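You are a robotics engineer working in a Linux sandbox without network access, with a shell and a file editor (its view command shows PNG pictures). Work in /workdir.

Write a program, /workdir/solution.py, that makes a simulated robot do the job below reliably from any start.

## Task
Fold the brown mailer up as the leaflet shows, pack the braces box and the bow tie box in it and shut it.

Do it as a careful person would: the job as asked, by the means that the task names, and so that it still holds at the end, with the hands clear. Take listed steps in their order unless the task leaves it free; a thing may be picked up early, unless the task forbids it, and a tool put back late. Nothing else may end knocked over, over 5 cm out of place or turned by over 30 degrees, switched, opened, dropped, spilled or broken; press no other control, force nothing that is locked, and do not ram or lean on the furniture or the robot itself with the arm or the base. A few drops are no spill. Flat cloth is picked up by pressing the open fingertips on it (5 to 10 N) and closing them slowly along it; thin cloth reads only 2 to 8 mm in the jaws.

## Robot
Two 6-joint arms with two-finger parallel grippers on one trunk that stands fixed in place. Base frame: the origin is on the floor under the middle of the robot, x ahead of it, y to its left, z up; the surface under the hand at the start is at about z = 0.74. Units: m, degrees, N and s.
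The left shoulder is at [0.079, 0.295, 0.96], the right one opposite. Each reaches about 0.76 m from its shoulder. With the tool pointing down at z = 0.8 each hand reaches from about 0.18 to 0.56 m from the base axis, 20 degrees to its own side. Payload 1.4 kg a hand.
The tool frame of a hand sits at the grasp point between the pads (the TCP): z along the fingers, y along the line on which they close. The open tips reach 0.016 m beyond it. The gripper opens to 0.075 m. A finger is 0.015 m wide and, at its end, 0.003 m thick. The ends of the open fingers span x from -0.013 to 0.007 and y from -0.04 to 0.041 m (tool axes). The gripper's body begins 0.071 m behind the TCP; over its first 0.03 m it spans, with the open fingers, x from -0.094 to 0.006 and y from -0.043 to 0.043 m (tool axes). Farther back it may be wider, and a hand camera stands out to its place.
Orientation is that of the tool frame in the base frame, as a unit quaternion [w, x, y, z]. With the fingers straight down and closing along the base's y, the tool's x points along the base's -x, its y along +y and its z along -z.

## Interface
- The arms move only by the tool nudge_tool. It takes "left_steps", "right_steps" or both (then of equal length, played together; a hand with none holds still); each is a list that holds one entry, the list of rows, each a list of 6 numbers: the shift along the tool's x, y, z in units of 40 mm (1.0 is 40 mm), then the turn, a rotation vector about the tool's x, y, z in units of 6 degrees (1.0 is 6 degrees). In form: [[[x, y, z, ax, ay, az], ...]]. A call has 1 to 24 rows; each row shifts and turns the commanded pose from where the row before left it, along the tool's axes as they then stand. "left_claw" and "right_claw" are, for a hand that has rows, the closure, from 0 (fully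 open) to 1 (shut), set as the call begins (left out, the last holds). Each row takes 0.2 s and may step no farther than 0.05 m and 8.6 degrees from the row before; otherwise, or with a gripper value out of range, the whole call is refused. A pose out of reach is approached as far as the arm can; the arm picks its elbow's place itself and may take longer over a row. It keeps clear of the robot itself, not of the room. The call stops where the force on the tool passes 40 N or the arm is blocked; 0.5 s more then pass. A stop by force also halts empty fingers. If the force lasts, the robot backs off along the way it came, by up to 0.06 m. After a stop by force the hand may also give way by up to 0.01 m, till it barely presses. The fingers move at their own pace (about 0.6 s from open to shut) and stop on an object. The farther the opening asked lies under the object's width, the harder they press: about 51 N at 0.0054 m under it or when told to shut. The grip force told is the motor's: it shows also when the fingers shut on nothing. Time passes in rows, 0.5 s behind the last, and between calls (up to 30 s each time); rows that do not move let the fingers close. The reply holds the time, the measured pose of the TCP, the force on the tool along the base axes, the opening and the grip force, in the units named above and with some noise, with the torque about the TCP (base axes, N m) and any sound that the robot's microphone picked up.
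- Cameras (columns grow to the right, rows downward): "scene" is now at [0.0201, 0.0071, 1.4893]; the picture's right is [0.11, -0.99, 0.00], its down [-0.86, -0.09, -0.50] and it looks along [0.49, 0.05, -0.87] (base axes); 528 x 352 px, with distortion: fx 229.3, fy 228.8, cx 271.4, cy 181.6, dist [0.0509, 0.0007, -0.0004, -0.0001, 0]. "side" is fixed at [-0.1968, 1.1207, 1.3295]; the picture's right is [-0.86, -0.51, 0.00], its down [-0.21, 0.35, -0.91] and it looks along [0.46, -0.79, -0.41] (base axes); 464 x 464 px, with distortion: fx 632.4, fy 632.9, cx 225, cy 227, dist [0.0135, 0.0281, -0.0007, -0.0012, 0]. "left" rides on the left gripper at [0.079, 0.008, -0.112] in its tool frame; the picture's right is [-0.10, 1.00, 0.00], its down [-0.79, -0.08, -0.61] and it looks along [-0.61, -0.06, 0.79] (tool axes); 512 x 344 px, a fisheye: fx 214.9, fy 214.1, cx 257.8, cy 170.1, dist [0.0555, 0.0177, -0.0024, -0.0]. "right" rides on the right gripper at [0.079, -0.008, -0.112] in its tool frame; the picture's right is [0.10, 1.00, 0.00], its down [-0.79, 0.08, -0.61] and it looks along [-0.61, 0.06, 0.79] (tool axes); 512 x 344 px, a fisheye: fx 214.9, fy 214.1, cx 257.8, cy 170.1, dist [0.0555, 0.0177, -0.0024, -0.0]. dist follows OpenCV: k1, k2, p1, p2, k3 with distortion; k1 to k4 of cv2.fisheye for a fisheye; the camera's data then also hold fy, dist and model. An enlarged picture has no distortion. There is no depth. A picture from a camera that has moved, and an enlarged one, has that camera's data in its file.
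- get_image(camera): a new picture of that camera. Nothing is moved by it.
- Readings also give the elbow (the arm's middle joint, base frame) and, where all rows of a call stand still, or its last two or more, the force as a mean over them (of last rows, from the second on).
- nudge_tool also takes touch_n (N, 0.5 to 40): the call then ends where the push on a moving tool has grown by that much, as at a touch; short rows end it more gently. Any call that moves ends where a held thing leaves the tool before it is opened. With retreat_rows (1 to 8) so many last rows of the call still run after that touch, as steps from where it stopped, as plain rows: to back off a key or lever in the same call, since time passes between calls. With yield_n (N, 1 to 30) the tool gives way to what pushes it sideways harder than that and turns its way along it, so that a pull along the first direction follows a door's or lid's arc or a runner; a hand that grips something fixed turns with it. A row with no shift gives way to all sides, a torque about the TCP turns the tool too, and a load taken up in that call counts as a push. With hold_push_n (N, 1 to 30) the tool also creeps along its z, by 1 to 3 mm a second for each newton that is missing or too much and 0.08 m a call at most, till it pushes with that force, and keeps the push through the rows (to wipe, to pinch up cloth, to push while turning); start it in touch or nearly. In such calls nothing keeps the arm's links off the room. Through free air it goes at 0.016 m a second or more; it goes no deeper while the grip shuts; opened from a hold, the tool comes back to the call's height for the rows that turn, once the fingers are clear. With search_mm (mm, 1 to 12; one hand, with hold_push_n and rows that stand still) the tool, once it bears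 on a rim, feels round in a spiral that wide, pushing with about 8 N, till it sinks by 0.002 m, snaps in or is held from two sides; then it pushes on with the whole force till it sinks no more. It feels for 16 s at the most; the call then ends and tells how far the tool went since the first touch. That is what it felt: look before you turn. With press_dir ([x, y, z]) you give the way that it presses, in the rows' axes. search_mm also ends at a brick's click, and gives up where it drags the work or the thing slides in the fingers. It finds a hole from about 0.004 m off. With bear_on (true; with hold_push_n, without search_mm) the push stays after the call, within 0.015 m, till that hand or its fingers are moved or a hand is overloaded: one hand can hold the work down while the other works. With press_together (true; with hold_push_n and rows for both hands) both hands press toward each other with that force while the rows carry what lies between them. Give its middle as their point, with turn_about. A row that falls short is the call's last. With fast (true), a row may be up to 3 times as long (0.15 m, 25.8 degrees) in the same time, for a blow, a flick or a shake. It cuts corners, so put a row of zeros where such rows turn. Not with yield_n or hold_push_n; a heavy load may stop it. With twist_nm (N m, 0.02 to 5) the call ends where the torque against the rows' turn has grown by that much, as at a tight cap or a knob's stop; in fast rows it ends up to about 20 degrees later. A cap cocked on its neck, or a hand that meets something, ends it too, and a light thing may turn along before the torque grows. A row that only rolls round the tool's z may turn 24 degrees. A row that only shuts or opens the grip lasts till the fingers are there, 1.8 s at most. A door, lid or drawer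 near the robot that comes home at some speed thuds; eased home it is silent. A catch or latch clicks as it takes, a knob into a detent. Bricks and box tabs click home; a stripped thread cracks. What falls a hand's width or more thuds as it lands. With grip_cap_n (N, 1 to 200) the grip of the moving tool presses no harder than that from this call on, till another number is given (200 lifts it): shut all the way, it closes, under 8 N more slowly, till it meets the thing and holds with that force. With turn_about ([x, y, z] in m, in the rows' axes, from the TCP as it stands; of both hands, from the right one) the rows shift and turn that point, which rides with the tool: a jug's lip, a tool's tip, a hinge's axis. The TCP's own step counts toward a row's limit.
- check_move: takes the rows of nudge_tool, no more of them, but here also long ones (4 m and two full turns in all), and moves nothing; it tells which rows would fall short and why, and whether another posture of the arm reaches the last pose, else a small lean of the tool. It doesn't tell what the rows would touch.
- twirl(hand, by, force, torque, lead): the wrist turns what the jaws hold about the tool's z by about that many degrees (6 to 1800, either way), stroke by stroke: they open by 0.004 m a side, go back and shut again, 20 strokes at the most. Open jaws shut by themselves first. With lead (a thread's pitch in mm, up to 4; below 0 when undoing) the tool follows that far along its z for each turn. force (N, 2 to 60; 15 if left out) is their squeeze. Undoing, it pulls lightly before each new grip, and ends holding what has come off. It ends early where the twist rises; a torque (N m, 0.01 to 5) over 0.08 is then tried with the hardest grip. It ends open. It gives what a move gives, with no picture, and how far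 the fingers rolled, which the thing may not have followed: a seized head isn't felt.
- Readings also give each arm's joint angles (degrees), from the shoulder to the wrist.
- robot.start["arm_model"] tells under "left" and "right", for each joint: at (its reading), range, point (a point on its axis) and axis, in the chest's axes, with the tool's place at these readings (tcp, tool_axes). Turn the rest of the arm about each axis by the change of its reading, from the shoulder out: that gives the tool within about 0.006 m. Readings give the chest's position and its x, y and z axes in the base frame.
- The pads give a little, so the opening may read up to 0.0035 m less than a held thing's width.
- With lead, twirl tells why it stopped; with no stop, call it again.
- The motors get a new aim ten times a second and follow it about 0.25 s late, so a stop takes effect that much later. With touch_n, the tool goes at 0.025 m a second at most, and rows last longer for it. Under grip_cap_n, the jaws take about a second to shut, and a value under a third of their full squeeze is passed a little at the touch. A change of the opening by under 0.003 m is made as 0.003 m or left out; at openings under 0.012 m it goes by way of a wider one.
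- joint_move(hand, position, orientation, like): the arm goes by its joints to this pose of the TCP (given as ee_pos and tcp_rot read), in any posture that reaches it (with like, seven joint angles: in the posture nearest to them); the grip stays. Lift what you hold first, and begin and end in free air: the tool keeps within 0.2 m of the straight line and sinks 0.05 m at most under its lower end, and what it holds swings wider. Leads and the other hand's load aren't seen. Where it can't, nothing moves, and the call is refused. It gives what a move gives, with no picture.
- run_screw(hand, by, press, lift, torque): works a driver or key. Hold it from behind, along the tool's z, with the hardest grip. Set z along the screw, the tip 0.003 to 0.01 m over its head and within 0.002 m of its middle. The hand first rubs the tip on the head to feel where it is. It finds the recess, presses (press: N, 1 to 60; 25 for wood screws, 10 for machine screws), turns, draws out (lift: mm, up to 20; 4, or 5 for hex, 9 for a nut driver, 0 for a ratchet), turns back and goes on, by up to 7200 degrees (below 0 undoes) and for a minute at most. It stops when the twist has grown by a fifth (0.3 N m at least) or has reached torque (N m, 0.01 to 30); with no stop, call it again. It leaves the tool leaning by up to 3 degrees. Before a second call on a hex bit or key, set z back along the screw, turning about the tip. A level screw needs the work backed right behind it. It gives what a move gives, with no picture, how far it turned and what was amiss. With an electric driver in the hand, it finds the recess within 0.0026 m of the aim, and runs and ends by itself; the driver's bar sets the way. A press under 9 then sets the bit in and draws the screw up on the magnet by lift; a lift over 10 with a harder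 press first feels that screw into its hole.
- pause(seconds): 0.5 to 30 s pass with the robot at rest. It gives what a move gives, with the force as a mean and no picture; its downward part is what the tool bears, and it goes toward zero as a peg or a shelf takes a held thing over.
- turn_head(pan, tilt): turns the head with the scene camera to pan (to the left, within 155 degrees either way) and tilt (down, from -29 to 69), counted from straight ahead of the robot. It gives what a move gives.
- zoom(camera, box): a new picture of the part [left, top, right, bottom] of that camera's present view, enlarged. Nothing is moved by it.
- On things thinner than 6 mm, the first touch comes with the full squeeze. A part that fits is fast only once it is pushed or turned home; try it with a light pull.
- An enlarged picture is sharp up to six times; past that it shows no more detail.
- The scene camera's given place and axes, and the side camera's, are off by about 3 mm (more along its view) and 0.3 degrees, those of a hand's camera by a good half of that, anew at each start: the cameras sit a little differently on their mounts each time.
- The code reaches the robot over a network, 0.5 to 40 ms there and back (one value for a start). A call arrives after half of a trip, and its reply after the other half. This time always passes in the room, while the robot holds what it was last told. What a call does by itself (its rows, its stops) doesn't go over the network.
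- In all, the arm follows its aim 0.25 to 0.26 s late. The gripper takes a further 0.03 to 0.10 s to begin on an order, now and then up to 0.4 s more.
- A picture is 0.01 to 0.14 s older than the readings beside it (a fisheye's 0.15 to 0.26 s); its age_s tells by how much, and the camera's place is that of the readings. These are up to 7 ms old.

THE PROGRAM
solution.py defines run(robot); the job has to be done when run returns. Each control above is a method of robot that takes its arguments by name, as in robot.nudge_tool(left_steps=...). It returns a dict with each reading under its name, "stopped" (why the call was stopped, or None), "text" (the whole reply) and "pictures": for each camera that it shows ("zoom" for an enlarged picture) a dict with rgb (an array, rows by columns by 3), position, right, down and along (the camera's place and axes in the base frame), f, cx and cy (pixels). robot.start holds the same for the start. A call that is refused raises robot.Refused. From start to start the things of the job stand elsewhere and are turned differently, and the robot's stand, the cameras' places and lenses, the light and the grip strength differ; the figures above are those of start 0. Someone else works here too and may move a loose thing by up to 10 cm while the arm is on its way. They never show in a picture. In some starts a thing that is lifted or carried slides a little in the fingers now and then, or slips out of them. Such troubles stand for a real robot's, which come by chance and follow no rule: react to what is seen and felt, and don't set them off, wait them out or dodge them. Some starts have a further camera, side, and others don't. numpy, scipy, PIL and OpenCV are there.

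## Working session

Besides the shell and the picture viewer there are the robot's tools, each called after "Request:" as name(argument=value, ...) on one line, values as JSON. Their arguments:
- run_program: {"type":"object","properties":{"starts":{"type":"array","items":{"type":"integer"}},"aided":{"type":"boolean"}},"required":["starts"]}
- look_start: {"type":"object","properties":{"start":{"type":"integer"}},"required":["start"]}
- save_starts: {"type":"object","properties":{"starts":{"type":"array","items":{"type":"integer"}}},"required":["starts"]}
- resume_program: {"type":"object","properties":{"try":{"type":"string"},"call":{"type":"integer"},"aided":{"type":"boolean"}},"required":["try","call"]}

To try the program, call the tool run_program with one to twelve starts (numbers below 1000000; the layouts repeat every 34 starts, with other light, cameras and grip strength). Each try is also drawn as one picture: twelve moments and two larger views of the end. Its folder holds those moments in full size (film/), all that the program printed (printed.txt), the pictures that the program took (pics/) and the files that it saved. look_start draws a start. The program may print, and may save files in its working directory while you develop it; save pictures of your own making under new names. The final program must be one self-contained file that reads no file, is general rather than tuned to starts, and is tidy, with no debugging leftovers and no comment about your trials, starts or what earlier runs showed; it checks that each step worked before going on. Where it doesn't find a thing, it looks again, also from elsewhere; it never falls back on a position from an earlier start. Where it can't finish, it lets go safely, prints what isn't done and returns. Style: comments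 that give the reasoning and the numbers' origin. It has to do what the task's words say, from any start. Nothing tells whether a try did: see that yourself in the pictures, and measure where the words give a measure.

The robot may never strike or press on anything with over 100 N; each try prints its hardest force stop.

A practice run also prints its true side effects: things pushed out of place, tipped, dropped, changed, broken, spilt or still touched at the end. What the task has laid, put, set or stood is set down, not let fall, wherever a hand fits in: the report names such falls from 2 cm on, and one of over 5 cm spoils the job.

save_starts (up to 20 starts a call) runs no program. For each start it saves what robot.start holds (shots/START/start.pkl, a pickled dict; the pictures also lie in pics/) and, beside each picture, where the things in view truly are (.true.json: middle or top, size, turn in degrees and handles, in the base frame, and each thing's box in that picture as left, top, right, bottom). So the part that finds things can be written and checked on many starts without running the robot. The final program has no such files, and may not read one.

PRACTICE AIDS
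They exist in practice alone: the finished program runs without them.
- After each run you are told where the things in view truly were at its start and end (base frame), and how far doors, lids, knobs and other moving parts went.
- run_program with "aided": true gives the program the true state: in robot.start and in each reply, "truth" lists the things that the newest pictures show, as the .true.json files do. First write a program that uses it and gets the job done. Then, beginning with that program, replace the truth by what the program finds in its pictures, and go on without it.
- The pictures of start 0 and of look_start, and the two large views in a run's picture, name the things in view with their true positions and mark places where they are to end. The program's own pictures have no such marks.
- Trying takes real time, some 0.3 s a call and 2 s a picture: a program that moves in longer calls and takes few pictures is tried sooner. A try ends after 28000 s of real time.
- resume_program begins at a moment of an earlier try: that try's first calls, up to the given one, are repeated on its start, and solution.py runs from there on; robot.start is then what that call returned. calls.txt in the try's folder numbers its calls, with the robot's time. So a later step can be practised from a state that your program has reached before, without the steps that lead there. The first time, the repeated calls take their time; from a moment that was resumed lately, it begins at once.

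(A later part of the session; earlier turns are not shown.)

```bash
cd /workdir; cat src/job.py
```

```text
from see import *
# ---
SIDE = {"left": -1, "right": 1}  # the sign of each hand's side in the mailer's frame
OTHER = {"left": "right", "right": "left"}
DOWN = np.diag([-1.0, 1.0, -1.0])
BALANCE = Pose((0, 45, 0))  # the point of the flat blank about which it needs least room to turn
# Where a finger may press on the blank's right half, at least 25 mm inside its outline.
FINGER_SPOTS = [(0, -80), (60, -85), (110, -80), (50, 0), (100, 0), (140, 0), (185, 0), (50, 85), (110, 80), (0, 150),
                (50, 150), (100, 175), (40, 200), (40, 245)]


def plan_cells(points):
    return np.round((points[:, :2] - PLAN[0, 0]) / GRID).astype(np.int32)[:, ::-1].copy()


class Job:
    def __init__(self, robot):
        self.hands, self.folds, self.scene_error, self.goods = Hands(robot), {}, Pose(), {}
        self.arms = self.hands.arms

    def rest(self, *hands):
        for hand in hands or HANDS:
            self.hands.jump(hand, self.leaning(hand, vec(300, -440 * SIDE[hand], 1000), 20))

    def leaning(self, hand, tip, lean):
        """The pose with the finger ends at this place in which the tool leans toward its own shoulder."""
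        away = tip - self.arms[hand].points[0]
        R = rot(np.degrees(np.arctan2(away[1], away[0])) * UP) @ rot((0, -lean, 0)) @ DOWN
        return Pose(tip - R @ TIP, R)

    def scene(self, around=None, radius=0):
        """A picture from the head, enlarged to this radius around a point if one is given."""
        if around is None:
            self.wide = cam = Camera(self.hands.call("get_image", camera="scene")["pictures"]["scene"])
        else:
            (u, v), (rows, columns) = self.wide.project(around)[0], self.wide.green.shape
            r = radius * self.wide.f[0] / np.linalg.norm(around - self.wide.pose.p)
            window = np.clip([u - 1.3 * r, v - r, u + 1.3 * r, v + r], 0, [columns, rows] * 2)
            cam = Camera(self.hands.call("zoom", camera="scene", box=window.tolist())["pictures"]["zoom"])
        cam.pose = self.scene_error * cam.pose
        return cam

    def track(self, *creases):
        """Measures where the mailer is now, and the angles of the creases named."""
        cam = self.scene(self.box * (0, 50, 30), 250)

        def place(x):
            return mailer_shape({**self.folds, **dict(zip(creases, x[3:]))}), on_table(*x[:3])

        guess = [*self.box.p[:2], self.box.yaw] + [self.folds.get(c, 0) for c in creases]
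        x = cam.fit("mailer", place, guess, [8, 8, 3] + [10] * len(creases))
        self.box = on_table(*x[:3])
        self.folds.update(zip(creases, x[3:]))
        log('  track', x, T())  # DEV

    def survey(self):
        """Finds the blank, the goods and the free part of the table."""
        self.rest()
        self.hands.call("turn_head", pan=0, tilt=60)
        self.find_blank()
        for name in GOODS:
            self.find_goods(name)
        cam = self.wide
        things = [cam.cover(mailer_shape({}), self.box)] + [cam.cover(goods_shape(n), p) for n, p in self.goods.items()]
        free = cam.plan(np.maximum(cam.table, cv2.dilate(sum(things), np.ones((7, 7)))), TABLE) > 0.5
        self.free = cv2.morphologyEx(free.astype(np.uint8), cv2.MORPH_OPEN, np.ones((5, 5)))
        x, y = PLAN.transpose(2, 0, 1)
        self.near = np.percentile(np.where(self.free, x, 1000).min(0)[abs(y[0]) < 400], 70)
        self.far = np.percentile(np.where(self.free, x, 0).max(0)[abs(y[0]) < 260], 10)
        log('  near', self.near, 'far', self.far)  # DEV

    def find_blank(self):
        score, self.box = self.scene().search("mailer", mailer_shape({}))
        self.track()

    def find_goods(self, name, cam=None):
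        cam, shape = cam or self.scene(), goods_shape(name)
        score, pose = cam.search(name, shape)
        self.goods[name] = on_table(*cam.fit(name, lambda x: (shape, on_table(*x)), [*pose.p[:2], pose.yaw], (6, 6, 4)))
        log('  goods', name, round(score, 2), self.goods[name].p, round(self.goods[name].yaw))  # DEV
        return score > 0.25

    def viewpoints(self, arm, count):
        """Poses over the blank from which the hand's camera sees it, as unlike each other as can be."""
        found = []
        for dx, dy in ((-60, 60), (40, 60), (-60, -40), (40, -40), (0, 0)):
            for yaw in range(-160, 161, 40):
                for tilt in ((0, 0, 0), (0, 35, 0), (35, 0, 0), (-35, 0, 0), (0, -25, 0)):
                    pose = Pose(self.box.p + (dx, dy * arm.side, 110), rot(yaw * UP) @ DOWN @ rot(tilt))
                    eye, sight = pose * (79, 0, -112), pose.R @ (-0.61, 0, 0.79)
                    spot = eye + sight * (TABLE - eye[2]) / min(sight[2], -0.01)
                    if sight[2] < -0.55 and np.linalg.norm(spot - self.box * (0, 30, 0)) < 120 and (pose * (-44, 0, -190))[0] > 240:
                        q, miss = arm.joints_for(pose, arm.first_guess(pose))
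                        if miss < 1 and arm.margin(q) > 8:
                            found.append((q, pose))
        spread = np.array([q for q, _ in found]) * (2, 2, 2, 1, 1, 0.5)
        chosen = [np.linalg.norm(spread - spread.mean(0), axis=1).argmin()]
        while len(chosen) < count:
            chosen.append(np.linalg.norm(spread[:, None] - spread[chosen], axis=2).min(1).argmax())
        return [found[i][1] for i in sorted(chosen, key=lambda i: found[i][0][5])]

    def calibrate(self):
        sights = []
        for hand, arm in self.arms.items():
            for pose in self.viewpoints(arm, 8):
                self.hands.jump(hand, pose)
                sight = self.hand_view(hand)
                if sight.match(self.box):
                    sights.append(sight)
            self.rest(hand)
        box, cost = calibrate(self.arms, sights, self.box)
        log('  cal', len(sights), cost, box.p, box.yaw)  # DEV
        shift, self.box = box * self.box.inv(), box
        self.scene_error, self.goods = shift * self.scene_error, {n: shift * p for n, p in self.goods.items()}
        self.rest()

    def way(self, hand, point, tilt=0, lean=0, yaw=0, roll=0, push=(0, 0, 0), finger=0):
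        """A waypoint in the mailer's frame, given for the right hand and mirrored for the left.

        The tool stands on the point with its camera toward the robot. It then rolls about itself, leans toward the
        robot, tilts toward its own side and swings round toward the robot by yaw. finger is how far outward of the
        middle of the jaws the spot lies that is put on the point.
        """
        s = SIDE[hand]
        R = self.box.R @ rot(-s * yaw * UP) @ rot((0, s * tilt, 0)) @ rot((lean, 0, 0)) @ axes(-UP, (s * sin(roll), -cos(roll), 0))
        tip = self.box * (vec(*point) * (s, 1, 1))
        return Pose(tip - R @ (TIP - (0, s * finger, 0)), R), self.box.R @ (vec(*push) * (s, 1, 1))

    def staging(self, hand, pose, back, up):
        """A pose in free air behind and above this one, moved ahead or back to where the arm is most at ease."""
        poses = [(pose * Pose((0, 0, -back))).shifted((ahead, 0, up)) for ahead in (0, up / 2, -up / 2)]
        return max(poses, key=lambda p: min(self.arms[hand].ease(p), 20))

    def approach(self, hand, way, gap=0, back=50, up=60):
        """Brings a hand from its rest to a waypoint, from behind and above."""
        self.hands.jump(hand, self.staging(hand, way[0], back, up))
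        self.go(hand, way[0] * Pose((0, 0, -10)), way, gap=gap)

    def withdraw(self, hand, back=50, up=60, **options):
        pose = self.arms[hand].aim
        self.go(hand, pose, pose * Pose((0, 0, -back)), self.staging(hand, pose, back, up), **options)
        self.rest(hand)

    def go(self, hand, *ways, gap=None, **options):
        return self.hands.move({hand: list(ways)}, gaps={} if gap is None else {hand: gap}, **options)

    def hand_view(self, hand):
        self.hands.call("pause", seconds=0.5)
        return Sight(self.arms[hand], self.hands.call("get_image", camera=hand)["pictures"][hand])

    # ---- Sliding things about

    def slide(self, strokes):
        """Presses the finger ends on the first of their points and draws them through the others.

        Card grips the fingers no better than it grips the table (both about 0.45), so it follows them only by
        some 70 percent, and pressing harder than 7 N merely jams the leaning tool.
        """
        def way(hand, point, lift=0, push=(0, 0, 0)):
            reach = np.linalg.norm((point - self.arms[hand].points[0])[:2])
            return self.leaning(hand, point + lift * UP, np.interp(reach, (510, 620), (25, 45))), vec(*push)

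        for hand, points in strokes.items():
            self.hands.jump(hand, way(hand, points[0], 110)[0])
        self.hands.move({h: way(h, p[0], 12) for h, p in strokes.items()}, gaps=dict.fromkeys(strokes, 0))
        self.hands.move({h: [way(h, p[0]), way(h, p[0], 0, -6 * UP)]
                         + [way(h, b, 0, 6 * (0.45 * unit(b - a + 1e-6) - UP)) for a, b in zip(p, p[1:])]
                         for h, p in strokes.items()}, step=10)
        self.hands.move({h: [self.arms[h].pose.shifted(z * UP) for z in (15, 110)] for h in strokes}, step=40)
        self.rest(*strokes)

    def can_slide(self, hand, points):
        """Which of these paths (paths by points by 3) a hand can follow with its tool leaning by 25 degrees."""
        away = (points - self.arms[hand].points[0])[..., :2]
        reach = np.linalg.norm(away, axis=-1)
        camera_x = points[..., 0] - 150 * away[..., 0] / reach
        return ((reach > 240) & (reach < 535) & (camera_x > 185) & (points[..., 0] > self.near + 15)).all(-1)

    def blank_strokes(self, goal):
        """The two fingers' paths that bring the blank farthest toward the goal."""
        spots = np.array([(s * x, y, CARD) for x, y in FINGER_SPOTS for s in (1, -1)])
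        here, there = self.box * BALANCE, goal * BALANCE
        best = 0, None
        for share in (1.35, 1, 0.7, 0.5, 0.35, 0.2):
            paths = np.stack([here.towards(there, t) * BALANCE.inv() * spots for t in np.linspace(0, share, 7)], 1)
            left, right = paths[self.can_slide("left", paths)], paths[self.can_slide("right", paths)]
            apart = left[:, None] - right
            span = np.linalg.norm(apart[:, :, 0], axis=-1)
            score = share * np.minimum(span, 330) * (apart[..., 1].min(-1) > 150)
            if score.size and score.max() > best[0]:
                i, j = np.unravel_index(score.argmax(), score.shape)
                best = score.max(), {"left": left[i], "right": right[j]}
        if best[1]:
            return best[1]
        paths = np.stack([here.shifted(t * (there.p - here.p)) * BALANCE.inv() * spots for t in np.linspace(0, 1, 4)], 1)
        for hand in HANDS:
            for path in sorted(paths[self.can_slide(hand, paths)], key=lambda p: np.linalg.norm(p[0] - here.p)):
                return {hand: path}
        raise Stopped("the blank lies out of reach")

    def work_place(self):
        """Lid away from the robot, as near as the hands allow and with the tuck flap short of the leaflet."""
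        return on_table(np.clip(self.far - 300, 350, 375), 0, -90)

    def place_blank(self):
        goal = self.work_place()
        for _ in range(16):
            off = goal.inv() * self.box
            if np.hypot(*off.p[:2]) < 12 and abs(off.yaw) < 4:
                return
            self.slide(self.blank_strokes(goal))
            self.find_blank()
        raise Stopped("the blank could not be slid to the working place")

    # ---- Carrying the goods

    def plan_carry(self, name, targets):
        """The easiest (hand, grasp in the box's frame, target) for the first target that has a fair one."""
        pose = self.goods[name]
        grasps = []
        for hand, arm in self.arms.items():
            for flip in (0, 180):
                for lean in (15, 0, 28, -15, 38, -28):
                    R = rot(flip * UP) @ rot((0, -lean, 0)) @ DOWN
                    grasp = Pose(5 * UP - R @ TIP, R)
                    ease = min(arm.ease((pose * grasp).shifted(z * UP)) for z in (0, 80))
                    if ease > 3:
                        grasps.append((ease, lean, hand, grasp))
        for target, lift in targets:
            rated = [(min(ease, 15, *[self.arms[hand].ease((end * grasp).shifted(z * UP)) for z in (0, lift)])
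                      - abs(lean - 15) / 20, hand, grasp, end)
                     for ease, lean, hand, grasp in grasps for end in (target, target * Pose(R=rot(180 * UP)))]
            best = max(rated, key=lambda r: r[0], default=[0])
            if best[0] > 1:
                return best[1:]

    def pick(self, name, targets):
        for _ in range(5):
            plan = self.plan_carry(name, targets)
            if not plan:
                self.draw_nearer(name)
                continue
            hand, grasp, target = plan
            before = self.goods[name]
            self.hands.jump(hand, (before * grasp).shifted(80 * UP))
            self.go(hand, self.arms[hand].aim, gap=75)
            seen = self.find_goods(name, self.hand_view(hand).cam)
            off = before.inv() * self.goods[name]
            if abs(wrap(off.yaw)) > 90:
                off = off * Pose(R=rot(180 * UP))
            if seen and np.linalg.norm(off.p) < 15 and abs(off.yaw) < 10:
                pose = before * off * grasp
                self.go(hand, pose.shifted(25 * UP))
                self.go(hand, pose, step=6, touch_n=10)
                self.go(hand, self.arms[hand].aim, gap=0, grip_cap_n=20)
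                log('  gap', self.arms[hand].gap)  # DEV
                if self.holds(hand, name):
                    return plan
                self.go(hand, self.arms[hand].aim, gap=75)
                self.go(hand, pose.shifted(80 * UP))
            self.rest(hand)
            self.find_goods(name)
        raise Stopped(f"the {name} could not be picked up")

    def draw_nearer(self, name):
        top = self.goods[name] * (0, 0, GOODS[name][2])
        hand = "left" if top[1] > 0 else "right"
        way = vec(420, -370 * SIDE[hand], top[2]) - top
        self.slide({hand: [top, top + unit(way) * min(110, np.linalg.norm(way))]})
        self.find_goods(name)

    def holds(self, hand, name):
        return abs(self.arms[hand].gap - GOODS[name][1] + 1.5) < 5

    def parking_spots(self, name):
        """Places for a box beside the work, clear of the blank's way there and of the other box, nearest first."""
        goal = self.work_place()
        taken = (self.free == 0).astype(np.uint8)
        taken[(abs(PLAN[..., 1]) < 310) & (PLAN[..., 0] < goal.p[0] + 300)] = 1
        solids = [(self.box * BALANCE).towards(goal * BALANCE, t) * BALANCE.inv() * plate
                  for t in np.linspace(0, 1, 12) for plate in PLATES.values()]
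        for solid in solids + [p * goods_shape(n)[0] for n, p in self.goods.items() if n != name]:
            cv2.fillConvexPoly(taken, cv2.convexHull(plan_cells(solid)), 1)
        room = GRID * cv2.distanceTransform(1 - taken, cv2.DIST_L2, 5)

        def clearance(pose):
            cells = plan_cells(pose * goods_shape(name)[0])
            return room[cells[:, 1].clip(0, len(room) - 1), cells[:, 0].clip(0, room.shape[1] - 1)].min()

        here = self.goods[name]
        if clearance(here) > 20:
            return []
        spots = [on_table(x, y, 0) for x in range(310, 500, 30) for y in range(-560, 561, 15)]
        spots.sort(key=lambda p: np.linalg.norm(p.p - here.p) + 20 * max(0, 35 - clearance(p)))
        return spots[:12]

    def park(self, name):
        spots = self.parking_spots(name)
        if spots:
            hand, grasp, target = self.pick(name, [(spot, 80) for spot in spots])
            self.go(hand, self.arms[hand].aim.shifted(14 * UP), (target * grasp).shifted(14 * UP), step=20)
            self.go(hand, (target * grasp, -2 * UP), step=5)
            self.go(hand, self.arms[hand].aim, gap=75)
            self.go(hand, (target * grasp).shifted(80 * UP))
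            self.rest(hand)
            self.find_goods(name)
```

```bash
cd /workdir; cat src/geom.py src/mailer.py src/arm.py
```

```text
import re
import numpy as np
import cv2
from scipy.ndimage import map_coordinates
from scipy.optimize import least_squares, minimize
from scipy.spatial.transform import Rotation

# Lengths are in mm and angles in degrees, except in the robot's own calls.
TABLE = 740.0
HANDS = ("left", "right")
UP = np.array([0.0, 0.0, 1.0])


def vec(*v):
    return np.array(v, float)


def unit(v):
    v = np.asarray(v, float)
    return v / np.linalg.norm(v)


def cos(a):
    return np.cos(np.radians(a))


def sin(a):
    return np.sin(np.radians(a))


def rot(v):
    """Rotation matrix of a rotation vector in degrees."""
    return cv2.Rodrigues(np.radians(np.asarray(v, float)))[0]


def rotvec(R):
    return np.degrees(cv2.Rodrigues(np.ascontiguousarray(R))[0].ravel())


def square_up(M):
    U, _, V = np.linalg.svd(M)
    return U @ V


def axes(z, x):
    """The frame with this z whose x is nearest to the x given."""
    z = unit(z)
    x = unit(np.asarray(x, float) - z * np.dot(x, z))
    return np.c_[x, np.cross(z, x), z]


def wrap(a):
    return (a + 180) % 360 - 180


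class Pose:
    def __init__(self, p=(0, 0, 0), R=np.eye(3)):
        self.p, self.R = np.array(p, float), np.array(R, float)

    def __mul__(self, other):
        if isinstance(other, Pose):
            return Pose(self.p + self.R @ other.p, self.R @ other.R)
        return self.p + np.asarray(other, float) @ self.R.T

    def inv(self):
        return Pose(-self.R.T @ self.p, self.R.T)

    def shifted(self, d):
        return Pose(self.p + d, self.R)

    def towards(self, other, t):
        return Pose(self.p + t * (other.p - self.p), self.R @ rot(t * rotvec(self.R.T @ other.R)))

    @property
    def yaw(self):
        return np.degrees(np.arctan2(self.R[1, 0], self.R[0, 0]))


def on_table(x, y, yaw):
    return Pose((x, y, TABLE), rot((0, 0, yaw)))


def turn_about(point, v):
    R = rot(v)
    return Pose(point - R @ np.asarray(point, float), R)
from geom import *
# ---
# The mailer as measured in pictures of the flat blank. Its frame: the origin lies under the middle of
# the floor, y runs toward the lid, x to the right. For each panel: the panel it hangs on, the way it
# runs from its crease, the crease's distance from the origin, and the outline. Only the right half is
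# listed: a panel that spans the middle gives half its outline, the others have a mirrored twin.
CARD = 3.0
LAYOUT = {
    "floor": (None, None, 0, [(93.3, -56.5), (93.3, 56.5)]),
    "front": ("floor", (0, -1), 56.5, [(89.8, -116.8), (89.8, -56.5)]),
    "back": ("floor", (0, 1), 56.5, [(89.8, 56.5), (89.8, 117.5)]),
    "lid": ("back", (0, 1), 117.5, [(82, 117.5), (82, 227.2)]),
    "tuck": ("lid", (0, 1), 227.2, [(77, 227.2), (77, 258), (74, 269), (66, 277), (55, 280)]),
    "front ear": ("front", (1, 0), 89.8, [(89.8, -114.8), (116, -113), (141, -98.5), (141, -62.5), (137.5, -58.8), (89.8, -58.8)]),
    "back ear": ("back", (1, 0), 89.8, [(89.8, 58.8), (137.5, 58.8), (141, 62.5), (141, 98.5), (116, 113), (89.8, 114.8)]),
    "wing": ("lid", (1, 0), 82, [(82, 119.5), (95, 122), (110, 132), (122, 146), (133, 165), (133, 201), (82, 219)]),
    "outer wall": ("floor", (1, 0), 93.3, [(93.3, -57.7), (154.3, -57.7), (154.3, 57.7), (93.3, 57.7)]),
    "wall top": ("outer wall", (1, 0), 154.3, [(154.3, -54), (161.1, -54), (161.1, 54), (154.3, 54)]),
    "inner wall": ("wall top", (1, 0), 161.1, [(161.1, -54), (218, -50.5), (218, 50.5), (161.1, 54)]),
}


def build_panels():
    """name -> (parent, a point on the crease, the crease's axis, the outline anticlockwise)."""
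    panels = {}
    for name, (parent, way, distance, outline) in LAYOUT.items():
        way, right = vec(*way or (0, 1), 0), np.array(outline, float)
        left = right[::-1] * (-1, 1)
        if way[0] == 0:
            halves = [(name, parent, way, np.vstack([right, left]))]
        else:
            halves = [(f"{hand} {name}", parent if parent in panels else f"{hand} {parent}", w, o)
                      for hand, w, o in (("right", way, right), ("left", -way, left))]
        for key, above, w, o in halves:
            panels[key] = (above, w * distance + UP * CARD / 2, np.cross(w, UP), o)
    return panels


PANELS = build_panels()


def panel_poses(folds):
    """Each panel's displacement from its flat place, for these crease angles (0 where left out)."""
    poses = {None: Pose()}
    for name, (parent, point, axis, _) in PANELS.items():
        poses[name] = poses[parent] * turn_about(point, axis * folds[name]) if folds.get(name) else poses[parent]
    return poses


def slab(outline, thickness):
    """Points round the lower and upper rim of a convex plate, close enough to follow a fisheye's bending."""
    outline = np.asarray(outline, float)
    rim = np.vstack([np.linspace(a, b, int(np.linalg.norm(b - a) / 40) + 1, endpoint=False)
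                     for a, b in zip(outline, np.roll(outline, -1, 0))])
    return np.vstack([np.c_[rim, np.full(len(rim), z)] for z in (0, thickness)])


PLATES = {name: slab(panel[3], CARD) for name, panel in PANELS.items()}


def mailer_shape(folds):
    poses = panel_poses(folds)
    return [poses[name] * plate for name, plate in PLATES.items()]


# The two things to pack: length, width and height.
GOODS = {"braces box": (120, 52, 18), "bow tie box": (110, 55, 18)}


def goods_shape(name):
    length, width, height = GOODS[name]
    return [slab(np.array([(1, 1), (-1, 1), (-1, -1), (1, -1)]) * (length / 2, width / 2), height)]
from geom import *
# ---
TIP = vec(1.5, 0, 16)  # the middle of the finger ends, in the tool's frame
JOINTS = [0, 1, 3, 4, 5, 6]  # the third of the seven entries is a dummy
STIFFNESS = vec(300, 350, 300, 14, 14, 9)  # N m per rad, from force readings against lag
# Error model of an arm, as (mean, spread): joint zeros, camera mount (shift, turn),
# shoulder mount (shift, turn) and the give of four joints per N m of their own weight.
ERROR_MEAN = np.r_[np.zeros(6), 0, 0, 1, 0, -0.1, 0, 0, 0, -2.5, 0, -1.05, 0, 0.03, 0.12, 0.53, 0.85]
ERROR_SPREAD = np.r_[1, 1, 1, 2.5, 2.5, 2.5, 2, 2, 2, .15, .15, .15, 6, 4, 2, .2, .3, .2, .03, .06, .12, .2]


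class Arm:
    def __init__(self, name, start):
        model, chest = start["arm_model"][name], 1000 * vec(*start["chest position"])
        self.name, self.side = name, 1 if name == "left" else -1
        self.zero = np.array(model["at"])[JOINTS]
        self.low, self.high = np.array(model["range"])[JOINTS].T
        self.points = 1000 * np.array(model["point"])[JOINTS] + chest
        self.axes = np.array([unit(model["axis"][j]) for j in JOINTS])
        self.tool = Pose(1000 * np.array(model["tcp"]) + chest, square_up(np.array(model["tool_axes"]).T))
        self.error = ERROR_MEAN.copy()

    def chain(self, q):
        R, t, A, P = np.eye(3), np.zeros(3), np.zeros((6, 3)), np.zeros((6, 3))
        for j, turn in enumerate(self.axes * (q - self.zero)[:, None]):
            A[j], P[j] = R @ self.axes[j], R @ self.points[j] + t
            R = R @ rot(turn)
            t = P[j] - R @ self.points[j]
        return Pose(t, R) * self.tool, A, P

    def solve(self, pose, q, rounds=40):
        """Joint angles for a pose, and by how much it is missed (mm; 1 degree counts as 2.6)."""
        for _ in range(rounds):
            now, A, P = self.chain(q)
            e = np.r_[pose.p - now.p, 150 * np.radians(rotvec(pose.R @ now.R.T))]
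            if e @ e < 1e-3:
                break
            J = np.vstack([np.cross(A, now.p - P).T, 150 * A.T])
            dq = np.degrees(np.linalg.solve(J.T @ J + 10 * np.eye(6), J.T @ e))
            q = np.clip(q + dq * min(1, 25 / np.abs(dq).max()), self.low - 10, self.high + 10)
        return q, np.linalg.norm(e)

    def weight_torque(self, q):
        tool, A, P = self.chain(q)
        centres = np.vstack([(P[1:5] + P[2:6]) / 2, tool * (-35, 0, -100)])
        masses = vec(1.4, 1.0, 0.45, 0.4, 0.75)
        return vec(*[A[j] @ np.cross(masses[j - 1:] @ (centres[j - 1:] - P[j]), -9.81e-3 * UP) for j in range(1, 5)])

    def bend(self, torque, error):
        return error[:6] + np.r_[0, error[18:] * torque, 0]

    def mount(self, error):
        return turn_about(self.points[0], error[15:18]).shifted(error[12:15])

    def true_pose(self, q, error=None, torque=None):
        error = self.error if error is None else error
        torque = self.weight_torque(q) if torque is None else torque
        return self.mount(error) * self.chain(q + self.bend(torque, error))[0]

    def joints_for(self, pose, q):
        """The readings at which the tool truly is at this pose, and the miss."""
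        q, miss = self.solve(self.mount(self.error).inv() * pose, q)
        return q - self.bend(self.weight_torque(q), self.error), miss

    def margin(self, q):
        return min((q - self.low).min(), (self.high - q).min())

    def first_guess(self, pose):
        d = pose.p - self.points[0]
        return vec(np.degrees(np.arctan2(d[1], d[0])) * self.axes[0, 2], 35, 85, 60, 90, 0)

    def ease(self, pose):
        """How far, in degrees or mm, the arm stays from its limits and from the robot's shoulder plate."""
        q, miss = self.joints_for(pose, self.first_guess(pose))
        # The camera and the wrist, with their radii; the plate ends at x = 160 and lies between z = 834 and 900.
        x, _, z = (pose * [(84, 0, -118), (-44, 0, -165), (-44, 0, -240)]).T
        plate = np.hypot(np.maximum(x - 160, 0), np.maximum(abs(z - 867) - 33, 0)) - (25, 50, 50)
        # Below 32 degrees of bend the elbow is too near straight to follow a path.
        return min(self.margin(q), q[2] - 32, plate.min()) - 100 * (miss > 1)

    def give(self, q, force):
        """Joint lead with which the finger ends push with this force."""
        tool, A, P = self.chain(q)
        return np.degrees(np.cross(A, tool * TIP - P) @ force / 1000 / STIFFNESS)

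    def read(self, reply):
        w, x, y, z = reply[self.name + "_tcp_rot"]
        reading = Pose(1000 * vec(*reply[self.name + "_ee_pos"]), Rotation.from_quat([x, y, z, w]).as_matrix())
        self.reading = reading
        self.q = self.solve(reading, np.array(reply[self.name + "_joint angles"])[JOINTS])[0]
        self.force = vec(*reply[self.name + "_ft_force"])
        self.gap = 1000 * reply[self.name + "_finger_gap"]

    @property
    def pose(self):
        return self.true_pose(self.q)


class Stopped(Exception):
    pass


class Hands:
    """Moves the arms along paths given in true poses."""

    def __init__(self, robot):
        self.robot = robot
        self.arms = {h: Arm(h, robot.start) for h in HANDS}
        for arm in self.arms.values():
            arm.read(robot.start)
            self.forget_aim(arm)

    def forget_aim(self, arm):
        arm.command, arm.aim, arm.aim_q, arm.push = arm.reading, arm.pose, arm.q, np.zeros(3)

    def call(self, name, **arguments):
        reply = getattr(self.robot, name)(**arguments)
        if "left_ee_pos" in reply:
            for arm in self.arms.values():
                arm.read(reply)
        return reply

    def jump(self, hand, pose):
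        arm = self.arms[hand]
        q, _ = arm.joints_for(pose, arm.first_guess(pose))
        command = arm.chain(q)[0]
        x, y, z, w = Rotation.from_matrix(command.R).as_quat()
        reply = self.call("joint_move", hand=hand, position=(command.p / 1000).tolist(), orientation=[w, x, y, z],
                          like=np.insert(q, 2, 0).tolist())
        arm.command, arm.aim, arm.aim_q, arm.push = command, pose, q, np.zeros(3)
        return reply

    def move(self, paths, step=25, turn=7, gaps={}, carrying=False, **options):
        """paths: for each hand a list of poses or of (pose, force); the hands pass their n-th entries together."""
        paths = {h: [w if isinstance(w, tuple) else (w, np.zeros(3)) for w in (p if isinstance(p, list) else [p])]
                 for h, p in paths.items()}
        rows = {h: [] for h in paths}
        last = {h: (self.arms[h].aim, self.arms[h].push) for h in paths}
        q = {h: self.arms[h].aim_q for h in paths}
        for i in range(max(map(len, paths.values()))):
            goal = {h: p[min(i, len(p) - 1)] for h, p in paths.items()}
            n = max(max(np.linalg.norm(goal[h][0].p - last[h][0].p) / step,
                        np.linalg.norm(rotvec(last[h][0].R.T @ goal[h][0].R)) / turn,
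                        np.linalg.norm(goal[h][1] - last[h][1]) / 3, 1) for h in paths)
            n = int(np.ceil(n - 1e-6))
            for h in paths:
                arm, shift = self.arms[h], Pose(TIP)
                for t in np.arange(1, n + 1) / n:
                    pose = (last[h][0] * shift).towards(goal[h][0] * shift, t) * shift.inv()
                    push = (1 - t) * last[h][1] + t * np.asarray(goal[h][1], float)
                    q[h], miss = arm.joints_for(pose, q[h])
                    if miss > 1 or arm.margin(q[h]) < -1:
                        raise Stopped(f"the {h} hand cannot reach there {q[h].round()} {miss:.1f}")
                    rows[h].append((arm.chain(q[h] + arm.give(q[h], push))[0], pose, q[h], push))
            last = goal
        first, restarts = 0, 0
        while first < len(rows[h]):
            arguments = dict(options)
            for h in paths:
                arm, steps = self.arms[h], []
                for command, arm.aim, arm.aim_q, arm.push in rows[h][first:first + 24]:
                    d = arm.command.inv() * command
                    steps.append(np.r_[d.p / 40, rotvec(d.R) / 6].tolist())
                    arm.command = command
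                arguments[h + "_steps"] = [steps]
                if h in gaps:
                    arguments[h + "_claw"] = float(np.clip(1 - gaps[h] / 75, 0, 1))
            reply = self.call("nudge_tool", **arguments)
            if not reply["stopped"]:
                first += 24
                continue
            for h in paths:
                self.forget_aim(self.arms[h])
            # Card that springs off the fingers counts as a lost load and halts the call; unless carrying, go on.
            row = re.search(r"row (\d+).*held thing left", reply["stopped"])
            if carrying or not row or restarts > 3:
                break
            first, restarts = first + int(row[1]) - 1, restarts + 1
        return reply
```

```bash
cd /workdir; cat src/see.py; cat dev/harness.py dev/dbg.py dev/dry.py dev/L
```

```text
from arm import *
from mailer import *
# ---
def ramp(value, zero, one):
    return np.clip((value - zero) / (one - zero), 0, 1)


class Camera:
    def __init__(self, picture):
        self.rgb, self.model, self.dist = picture["rgb"], picture.get("model"), picture.get("dist")
        self.f = vec(picture["f"], picture.get("fy", picture["f"]))
        self.centre = vec(picture["cx"], picture["cy"])
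        self.pose = Pose(1000 * np.asarray(picture["position"]),
                         square_up(np.c_[picture["right"], picture["down"], picture["along"]]))
        smooth = cv2.GaussianBlur(self.rgb.astype(np.float32), (0, 0), 0.7) + 2
        red, self.green, blue = smooth.transpose(2, 0, 1)
        self.green_red, self.blue_red, blue_green = self.green / red, blue / red, blue / self.green
        # Ratios of channels do not change with the light. Green to red is about 0.5 on the table, 0.8 on the
        # card and 1.0 on white; blue to green is 0.7 on the card, 0.9 on white and 1.4 on the blue box.
        self.table = ramp(self.green_red, 0.68, 0.58)
        other, table_green = 1 - self.table, np.average(self.green, weights=self.table + 1e-6)
        self.looks_like = {"mailer": other * ramp(blue_green, 0.9, 0.83) * ramp(self.green_red, 1, 0.93),
                           "braces box": other * ramp(blue_green, 0.78, 0.85) * ramp(self.green / table_green, 1.1, 1.5),
                           "bow tie box": other * ramp(blue_green, 1.02, 1.15)}

    def project(self, points, pose=None):
        x, y, z = ((pose or self.pose).inv() * np.atleast_2d(points)).T
        d = self.dist
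        if self.model == "fisheye":
            r = np.hypot(x, y) + 1e-9
            t = np.arctan2(r, z)
            k = t * np.polyval([d[3], d[2], d[1], d[0], 1], t * t) / r
            u, v = x * k, y * k
        else:
            u, v = x / np.maximum(z, 1), y / np.maximum(z, 1)
            if d is not None:
                r2 = u * u + v * v
                k = np.polyval([d[4], d[1], d[0], 1], r2)
                u, v = (u * k + 2 * d[2] * u * v + d[3] * (r2 + 2 * u * u),
                        v * k + d[2] * (r2 + 2 * v * v) + 2 * d[3] * u * v)
        return self.centre + self.f * np.c_[u, v]

    def inside(self, uv, border=4):
        return (uv > border).all(-1) & (uv < vec(*self.rgb.shape[1::-1]) - 1 - border).all(-1)

    def sample(self, image, uv):
        return map_coordinates(image, [uv[..., 1], uv[..., 0]], order=1, mode="nearest")

    def cover(self, shape, pose):
        """The share of each pixel that a shape, a list of convex solids, covers at this pose."""
        mask = np.zeros(self.green.shape, np.uint8)
        uv = np.clip(self.project(pose * np.vstack(shape)), -2000, 2000)
        for part in np.split((16 * uv).astype(np.int32), np.cumsum([len(s) for s in shape[:-1]], dtype=int)):
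            cv2.fillConvexPoly(mask, cv2.convexHull(part), 255, cv2.LINE_AA, 4)
        return mask.astype(np.float32) / 255

    def plan(self, image, height):
        """The picture laid out on a level plane, on the grid of PLAN."""
        uv = self.project(np.c_[PLAN.reshape(-1, 2), np.full(PLAN[..., 0].size, height)]).reshape(PLAN.shape)
        return self.sample(image, uv) * self.inside(uv, 1)

    def search(self, name, shape):
        """Where a flat thing lies: the place at which most of its top has its colour and most of its rim is table."""
        height, best = TABLE + shape[0][:, 2].max(), (0, None)
        own, table = self.plan(self.looks_like[name], height), self.plan(self.table, height)
        half = int(max(np.hypot(*s[:, :2].T).max() for s in shape) / GRID) + 7
        own, table = (np.pad(layer, half).astype(np.float32) for layer in (own, table))
        for yaw in range(0, 360 if len(shape) > 1 else 180, 6):
            top = np.zeros((2 * half + 1, 2 * half + 1), np.float32)
            for part in shape:
                cells = np.round((part @ rot(yaw * UP).T)[:, 1::-1] / GRID + half).astype(np.int32)
                cv2.fillConvexPoly(top, cv2.convexHull(cells), 1)
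            rim = cv2.dilate(top, np.ones((11, 11))) - cv2.dilate(top, np.ones((3, 3)))
            score = (cv2.matchTemplate(own - table / 4, top / top.sum(), cv2.TM_CCORR).clip(0)
                     * cv2.matchTemplate(table, rim / rim.sum(), cv2.TM_CCORR))
            if score.max() > best[0]:
                best = score.max(), on_table(*PLAN[np.unravel_index(score.argmax(), score.shape)], yaw)
        return best

    def fit(self, name, place, guess, steps):
        """The numbers for which place(numbers), a shape and its pose, covers most of the thing and least table."""
        gain, guess, steps = self.looks_like[name] - self.table, np.array(guess, float), np.array(steps, float)
        for size in (1, 0.3):
            simplex = size * np.vstack([np.zeros(len(guess)), np.eye(len(guess))])
            result = minimize(lambda x: -np.vdot(gain, self.cover(*place(guess + x * steps))), simplex[0],
                              method="Nelder-Mead", options=dict(initial_simplex=simplex, xatol=0.02, fatol=3))
            guess = guess + result.x * steps
        return guess


GRID = 4
PLAN = np.stack(np.meshgrid(np.arange(100., 900, GRID), np.arange(-800., 800, GRID), indexing="ij"), -1)

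# The straight cuts of the blank's right half, front to back, and its floor slots.
CUTS = [[(11, -116.8), (89.8, -116.8)], [(89.8, -114.8), (116, -113), (141, -98.5), (141, -62.5)],
        [(141, -57.7), (154.3, -57.7)], [(154.3, -54), (218, -50.5), (218, -42)], [(218, -16), (218, 16)],
        [(218, 42), (218, 50.5), (154.3, 54)], [(154.3, 57.7), (141, 57.7)],
        [(141, 62.5), (141, 98.5), (116, 113), (91, 114.8)],
        [(95, 122), (110, 132), (122, 146), (133, 165), (133, 201), (82, 219), (82, 227)],
        [(77, 228), (77, 258)], [(55, 280), (0, 280)],
        [(84, 17.7), (84, 41.2)], [(88, 41.2), (88, 17.7)], [(84, -41.2), (84, -17.7)], [(88, -17.7), (88, -41.2)]]


def outline_samples(spacing=4):
    """Points on the flat blank's upper rim and the rim's direction there (card on the left)."""
    points, directions = [], []
    for cut in CUTS:
        for a, b in zip(np.array(cut[:-1], float), np.array(cut[1:], float)):
            length, d = np.linalg.norm(b - a), unit(b - a)
            for t in np.linspace(2, length - 2, max(2, int(length / spacing))):
                x, y = a + t * d
                points += [(x, y, CARD), (-x, y, CARD)]
                directions += [(d[0], d[1], 0), (d[0], -d[1], 0)]
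    return np.array(points), np.array(directions)


def find_rim(cam, uv, normal, reach):
    """Along each normal, the step from brown card to red table: its offset in px, and whether there is one."""
    t = np.arange(-reach - 3, reach + 3.01, 0.5)
    line = uv[:, None] + normal[:, None] * t[:, None]
    g, gr, br = (cam.sample(image, line) for image in (cam.green, cam.green_red, cam.blue_red))
    card = (gr > 0.68) & (gr < 0.97) & (br > 0.35) & (br < 0.8)
    drop = np.zeros_like(g)
    drop[:, 6:-6] = (g[:, 4:-8] - g[:, 8:-4]) / (g[:, 4:-8] + 10) * (
        card[:, :-12] & card[:, 2:-10] & ((gr[:, 12:] < 0.66) | (gr[:, 10:-2] < 0.66) | (g[:, 10:-2] < 0.55 * g[:, 2:-10])))
    red_beyond = np.cumsum((gr < 0.62)[:, ::-1], 1)[:, ::-1] > 0
    score = drop * red_beyond * np.exp(-0.25 * (t / reach) ** 2)
    i, k = np.arange(len(uv)), np.clip(score.argmax(1), 3, len(t) - 4)
    near = np.arange(-2, 3)
    w = np.maximum([g[i, k + j - 1] - g[i, k + j + 1] for j in near], 0) ** 2
    return t[k] + 0.5 * near @ w / (w.sum(0) + 1e-9), (score.max(1) > 0.1) & cam.inside(uv)


def nudged(pose, x):
    return Pose(pose.p + x[:3], rot(x[3:]) @ pose.R)


def locate_camera(cam, guess, reaches=(24, 16, 10, 6, 4, 3, 3), samples=outline_samples()):
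    """The camera's pose in the flat blank's frame, its information matrix and the counts of fitting and found rim points."""
    points, directions = samples
    x, prior = np.zeros(6), np.diag(1 / vec(10, 10, 10, 3.5, 3.5, 3.5) ** 2)
    for reach in reaches:
        pose = nudged(guess, x)
        uv = cam.project(points, pose)
        along = cam.project(points + directions, pose) - uv
        normal = np.c_[-along[:, 1], along[:, 0]] / np.linalg.norm(along, axis=1)[:, None]
        offset, found = find_rim(cam, uv, normal, reach)
        found &= (pose.inv() * points)[:, 2] > 20
        if found.sum() < 20:
            return guess, np.eye(6), 0, 0
        seen = (uv + normal * offset[:, None])[found]

        def misfit(x):
            return ((cam.project(points[found], nudged(guess, x)) - seen) * normal[found]).sum(1)

        for scale in (0.3, 0.3, 0.15, 0.15):
            r = misfit(x)
            J = np.array([(misfit(x + 0.01 * e) - r) / 0.01 for e in np.eye(6)]).T
            w = 1 / (1 + (r / (scale * reach)) ** 2)
            information = J.T @ (J * w[:, None])
            x = x - np.linalg.solve(information + 0.15 * reach * prior, J.T @ (w * r) + 0.15 * reach * prior @ x)
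    return nudged(guess, x), information, int((np.abs(misfit(x)) < 1).sum()), int(found.sum())


class Sight:
    """A hand camera's picture with the posture it was taken in."""

    def __init__(self, arm, picture):
        self.arm, self.cam, self.q, self.torque = arm, Camera(picture), arm.q, arm.weight_torque(arm.q)
        self.on_tool = arm.chain(arm.q)[0].inv() * self.cam.pose
        self.cam.pose = self.camera_pose(arm.error)

    def camera_pose(self, error):
        mount = Pose(self.on_tool.p + error[6:9], rot(error[9:12]) @ self.on_tool.R)
        return self.arm.true_pose(self.q, error, self.torque) * mount

    def match(self, blank):
        """Fits the flat blank's outline, starting over from turned guesses where the first does not hold."""
        guess, best = blank.inv() * self.camera_pose(self.arm.error), (None, None, 0, 0)
        for x in np.vstack([np.zeros(3), 3 * np.eye(3), -3 * np.eye(3)]):
            best = max(best, locate_camera(self.cam, nudged(guess, np.r_[0, 0, 0, x])), key=lambda fit: fit[2])
            if best[2] > max(100, 0.85 * best[3]):
                self.on_blank = best[0]
                noise = 0.25 * np.linalg.inv(best[1]) + np.diag(vec(.4, .4, .4, .08, .08, .08) ** 2)
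                self.weight = np.linalg.cholesky(np.linalg.inv(noise)).T
                return True
        return False

    def misfit(self, error, blank):
        expected = blank.inv() * self.camera_pose(error)
        return self.weight @ np.r_[self.on_blank.p - expected.p, rotvec(self.on_blank.R @ expected.R.T)]


def calibrate(arms, sights, blank):
    """Both arms' errors and the blank's place from pictures of the blank."""
    n, start = len(ERROR_MEAN), vec(blank.p[0], blank.p[1], blank.yaw)

    def unpack(x):
        return {h: ERROR_MEAN + ERROR_SPREAD * x[i * n:i * n + n] for i, h in enumerate(HANDS)}, on_table(*start + 10 * x[-3:])

    def misfit(x):
        errors, place = unpack(x)
        return np.concatenate([s.misfit(errors[s.arm.name], place) for s in sights] + [x])

    x = np.concatenate([(arms[h].error - ERROR_MEAN) / ERROR_SPREAD for h in HANDS] + [np.zeros(3)])
    fit = least_squares(misfit, x, method="lm", xtol=1e-3, ftol=1e-3)
    errors, blank = unpack(fit.x)
    for h in HANDS:
        arms[h].error = errors[h]
    return blank, fit.cost
import sys,os,pickle,re,builtins; sys.path[:0]=['/workdir/src','/workdir/dev']
import dbg
from dbg import log,Spy,start_no
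from fold import *
def drive(robot,steps,resume=None):
    """steps: names of Job methods or functions of the job; resume=(try,checkpoint)"""
    r=Spy(robot); builtins.log=log; builtins.R=r
    if resume:
        n,j=pickle.load(open(f'/workdir/runs/{resume[0]}/ck_{resume[1]}.pkl','rb')); r.n=n; j.hands.robot=r
        if 'dry' in os.getcwd(): robot.load(j)
    else: j=Folder(r)
    builtins.J=j
    if 'dry' in os.getcwd():
        import drypatch; drypatch.patch(Job)
    for st in steps:
        f,a=(st[0],st[1:]) if isinstance(st,tuple) else (st,())
        name='_'.join([f if isinstance(f,str) else f.__name__,*map(str,a)]).replace(' ','')
        try: getattr(j,f)(*a) if isinstance(f,str) else f(j,*a)
        except Stopped as e:
            import traceback; log('STOPPED',name,e,[f'{x.name}:{x.lineno}' for x in traceback.extract_tb(e.__traceback__)][1:-1]); 
            if 'dry' in os.getcwd(): print('STOPPED',name,e,[f'{x.name}:{x.lineno}' for x in traceback.extract_tb(e.__traceback__)][1:-1])
            return
        j.hands.robot=None; pickle.dump((r.n,j),open(f'ck_{name}.pkl','wb')); j.hands.robot=r
        log('==',name,'call',r.n,'t',round(r.last.get('time',0)))
def T(*ks):
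    t=R.T.get('brown mailer')
    return (f"[{t['centre'][0]*1000:.0f},{t['centre'][1]*1000:.0f},{t['centre'][2]*1000-741:.0f} y{t['yaw']:.0f} t{t['tilt']}] " if t else '')+' '.join(f"{k}={R.a(k):.0f}" for k in ks if any(dbg.AB.get(n)==k for n in R.T))
def snap(name,cam='side',P=(0,0,50),rad=170):
    if 'dry' not in os.getcwd(): R.snap(cam,None if cam in HANDS else J.box*vec(*P),rad,name)
builtins.T=T; builtins.snap=snap
import sys,os,json,pickle,re; sys.path.insert(0,'/workdir/src')
from see import *
np.set_printoptions(precision=1,suppress=True,linewidth=200)
LOG=open('log.txt','w')
def log(*a): print(*a,file=LOG,flush=True)
AB={'front wall':'F','back wall':'B','lid':'lid','tuck flap':'tuck'}
for s_,c_ in (('left','l'),('right','r')):
    for n_,a_ in (('front ear','fe'),('back ear','be'),('outer wall','o'),('wall top','t'),('inner wall','i'),('lid wing','w')): AB[s_+' '+n_]=c_+a_
class Spy:
    """wraps the robot: keeps truth, logs odd replies"""
    def __init__(s,r):
        s.r=r; s.start={**pickle.load(open(f'/workdir/shots/{start_no()%34}/start.pkl','rb')),**r.start} if 'arm_model' not in r.start else r.start; s.Refused=r.Refused; s.n=0; s.T={}; s.seen=[]; s.note(r.start); s.cams={}; s.last=r.start
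    def note(s,r):
        if 'truth' in r:
            s.seen=[t['name'].replace('brown mailer ','') for t in r['truth']]
            s.T.update(zip(s.seen,r['truth']))
    def __getattr__(s,name):
        def f(**k):
            s.n+=1; r=getattr(s.r,name)(**k); s.note(r)
            if name in('nudge_tool','joint_move','pause'):
                s.last=r
                ex=[l for l in r['text'].split('\n') if l.strip() and not l.startswith(('time','left_','right_','chest','head','left joints','right joints','stops so far'))]
                if ex or r['stopped']: log('   >>',s.n,r['stopped'],ex)
            return r
        return f
    def A(s,*ks):
        d={AB[n]:s.T[n]['now'] for n in s.seen if n in AB}
        return ' '.join(f"{k}={d[k]:.0f}" if k in d else k+'=?' for k in (ks or sorted(d)))
    def a(s,k):
        return [s.T[n]['now'] for n in s.T if AB.get(n)==k][0]
    def box(s):
        t=s.T['brown mailer']; return f"c={np.array(t['centre'])*1000} yaw={t['yaw']} tilt={t['tilt']}"
    def snap(s,cam,P=None,rad=150,name=None):
        if cam not in s.cams or P is None or cam in HANDS: p=s.get_image(camera=cam)['pictures'][cam]; s.cams[cam]=Camera(p)
        if P is not None:
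            c=s.cams[cam]; u,v=c.project(P)[0]; r=rad*c.f[0]/np.linalg.norm(P-c.pose.p); H,W=c.rgb.shape[:2]; w=r*W/H
            p=s.zoom(camera=cam,box=[float(max(0,u-w)),float(max(0,v-r)),float(min(W,u+w)),float(min(H,v+r))])['pictures']['zoom']
        if name: cv2.imwrite(name+'.png',p['rgb'][:,:,::-1])
        return p
def start_no(): return int(re.search(r'start(\d+)',os.getcwd()).group(1))
DOWN=np.diag([-1.,1,-1])
def rest(h): return Pose((300,420*(1 if h=='left' else -1),1000),DOWN)
def views(arm,B,n=8):
    C=[]
    for dx,dy in ((-60,60),(40,60),(-60,-40),(40,-40),(0,0)):
        for yaw in range(-160,161,40):
            for tilt in ((0,0),(0,35),(35,0),(-35,0),(0,-25)):
                R=rot((0,0,yaw))@DOWN@rot((*tilt,0)); P=Pose(B.p+(dx,dy*arm.side,110),R)
                c=P*(79,0,-112); al=R@(-0.61,0,0.79)
                if al[2]>-0.55 or np.linalg.norm(c+al*(TABLE-c[2])/al[2]-B*(0,30,0))>120 or (P*(-44,0,-190))[0]<240: continue
                q,miss=arm.joints_for(P,arm.first_guess(P))
                if miss<1 and arm.margin(q)>8: C.append((q,P))
    Q=np.array([c[0] for c in C])*(2,2,2,1,1,.5); I=[int(np.argmin(np.linalg.norm(Q-Q.mean(0),axis=1)))]
    while len(I)<n: I.append(int(np.argmax(np.linalg.norm(Q[:,None]-Q[I],axis=2).min(1))))
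    return [C[i][1] for i in sorted(I,key=lambda i:C[i][0][5])]
def setup(robot):
    r=Spy(robot); H=Hands(r); f=f'/workdir/dev/cal{start_no()}.pkl'
    for h in HANDS: H.jump(h,rest(h))
    if 'dry' in os.getcwd() and not os.path.exists(f):
        t=r.T['brown mailer']; return r,H,on_table(t['centre'][0]*1000,t['centre'][1]*1000,t['yaw'])
    if not os.path.exists(f):
        t=r.T['brown mailer']; B=on_table(t['centre'][0]*1000,t['centre'][1]*1000,t['yaw']); S=[]
        for h in HANDS:
            for P in views(H.arms[h],B):
                H.jump(h,P); H.call('pause',seconds=0.5); s=Sight(H.arms[h],H.call('get_image',camera=h)['pictures'][h])
                if s.match(B): S.append(s)
            H.jump(h,rest(h))
        B,cost=calibrate(H.arms,S,B); log('cal',len(S),cost,B.p,B.yaw)
        pickle.dump(({h:H.arms[h].error for h in HANDS},B),open(f,'wb'))
    e,B=pickle.load(open(f,'rb'))
    for h in HANDS: H.arms[h].error=e[h]; H.jump(h,rest(h))
    return r,H,B
TIP=vec(1.5,0,16)
def at(B,p,z,x,off=TIP):
    R=B.R@axes(z,x); return Pose(B*p-R@vec(*off),R)
def where(H,h,B,off=TIP): return B.inv()*(H.arms[h].pose*vec(*off))
"""dry run of solution.py against a perfect kinematic robot (reach check only)"""
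import sys,os,pickle,runpy; sys.path.insert(0,'/workdir/src')
sys.path.insert(0,'/workdir/dev')
from body import *
import inspect
n=int(sys.argv[1]); d=f'/tmp/dry_start{n}'; os.makedirs(d,exist_ok=True); os.chdir(d)
SEEN=set(); HM=float(os.environ.get('HM',25))
import builtins
from body import _F
_TR={}; _HP=hand_points(0)
def card(c,skip):
    J=builtins.J
    if not hasattr(J,'box'): return 99,''
    key=tuple(sorted(J.folds.items()))
    if key not in _TR:
        T=panel_poses(J.folds); _TR[key]=(cKDTree(card_cloud(J.folds)),np.concatenate([[k]*len(FILL[k]) for k in PANELS]))
    m=np.ones(len(c),bool); m[:NF]=np.r_[_F[:,2],_F[:,2]]<=16-skip
    d,i=_TR[key][0].query(J.box.inv()*c[m],distance_upper_bound=60); k=d.argmin()
    n=np.nonzero(m)[0][k]; part='finger' if n<NF else 'wrist' if n>=len(_HP) else 'cam' if _HP[n,0]>10 else 'body'
    return (d[k],str(_TR[key][1][i[k]])+'/'+part) if d[k]<60 else (99,'')
def tell(bad):
    if bad:
        ln='/'.join(f'{f.function}:{f.lineno}' for f in inspect.stack()[::-1] if f.filename.endswith(('job.py','fold.py','pack.py')) and f.function not in('go',))
        if (ln,tuple(bad)) not in SEEN: print(ln,bad); SEEN.add((ln,tuple(bad)))
CM=float(os.environ.get('CM',10))
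class Dry:
    Refused=Exception
    def __init__(s):
        s.start=pickle.load(open(f'/workdir/shots/{n}/start.pkl','rb')); s.A={h:Arm(h,s.start) for h in HANDS}
        import json; T=json.load(open(f'/workdir/shots/{n}/pics/000_scene.true.json')); s.start['truth']=T if isinstance(T,list) else T['things']
        s.state=dict(s.start,stopped=None,text='')
        for a in s.A.values(): a.read(s.start)
    def load(s,j):
        for h in HANDS: s.A[h].error=j.arms[h].error; s.A[h].gap=j.arms[h].gap; s.put(h,j.arms[h].command,j.arms[h].q); s.state[h+'_finger_gap']=j.arms[h].gap/1000
    def put(s,h,P,q=None):
        a=s.A[h]; a.q=a.solve(P,a.q if q is None else q)[0]; a.reading=P; x,y,z,w=Rotation.from_matrix(P.R).as_quat()
        s.state.update({h+'_ee_pos':P.p/1000,h+'_tcp_rot':[w,x,y,z],h+'_joint angles':np.insert(a.q,2,0)})
    def joint_move(s,hand,position,orientation,like):
        w,x,y,z=orientation; q=np.array(like)[JOINTS]
        if s.A[hand].margin(q)<0: print('JUMP out of range',hand,q.round())
        a=s.A[hand]; o=s.A['left' if hand=='right' else 'right']; oc=cKDTree(cloud(o,o.q,o.gap)); C=[cloud(a,a.q+t*(q-a.q),a.gap) for t in np.linspace(0,1,16)]
        d,name=min(card(c,0) for c in C); hh=min(oc.query(c,distance_upper_bound=80)[0].min() for c in C)
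        tell({k:round(v) for k,v,lim in (('JUMP '+name,d,20),('JUMP hands',hh,30)) if v<lim})
        s.put(hand,Pose(1000*vec(*position),Rotation.from_quat([x,y,z,w]).as_matrix()),q); return s.state
    def nudge_tool(s,**k):
        for h in HANDS:
            if h+'_claw' in k: s.A[h].gap=75*(1-k[h+'_claw']); s.state[h+'_finger_gap']=s.A[h].gap/1000
        n=max(len(k.get(h+'_steps',[[]])[0]) for h in HANDS); worst={}
        for i in range(n):
            for h in HANDS:
                if h+'_steps' in k: row=k[h+'_steps'][0][i]; s.put(h,s.A[h].reading*Pose(40*vec(*row[:3]),rot(6*vec(*row[3:]))))
            if i%3==0 or i==n-1:
                C={h:cloud(s.A[h],s.A[h].q,s.A[h].gap) for h in HANDS}
                for h in HANDS:
                    if h+'_steps' in k: d,name=card(C[h],40); worst['@'+name]=min(worst.get('@'+name,1e9),d)
                c=clear(C); c.update({h[0]+'joint':2.5*min(s.A[h].margin(s.A[h].q),s.A[h].q[2]-32) for h in HANDS})
                for a,b in c.items(): worst[a]=min(worst.get(a,1e9),b)
        bad={a:round(b/(2.5 if 'joint' in a else 1)) for a,b in worst.items() if b<(3 if 'table' in a else CM if '@' in a else HM if a=='hands' else 15)}
        tell(bad)
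        return s.state
    def zoom(s,**k): return dict(s.state,pictures={'zoom':s.start['pictures']['scene']})
    def __getattr__(s,name): return lambda **k:s.state
runpy.run_path('/workdir/solution.py')['run'](Dry()); print('dry ok')
#!/bin/bash
cd /workdir; d=$(ls -d runs/* | sort -t/ -k2 -n | tail -1); cat $d/log.txt | cut -c1-${W:-220}; grep -A40 Traceback $d/printed.txt | grep -E "^  File|Error|Refused" | tail -6 | cut -c1-150
exit 0
```

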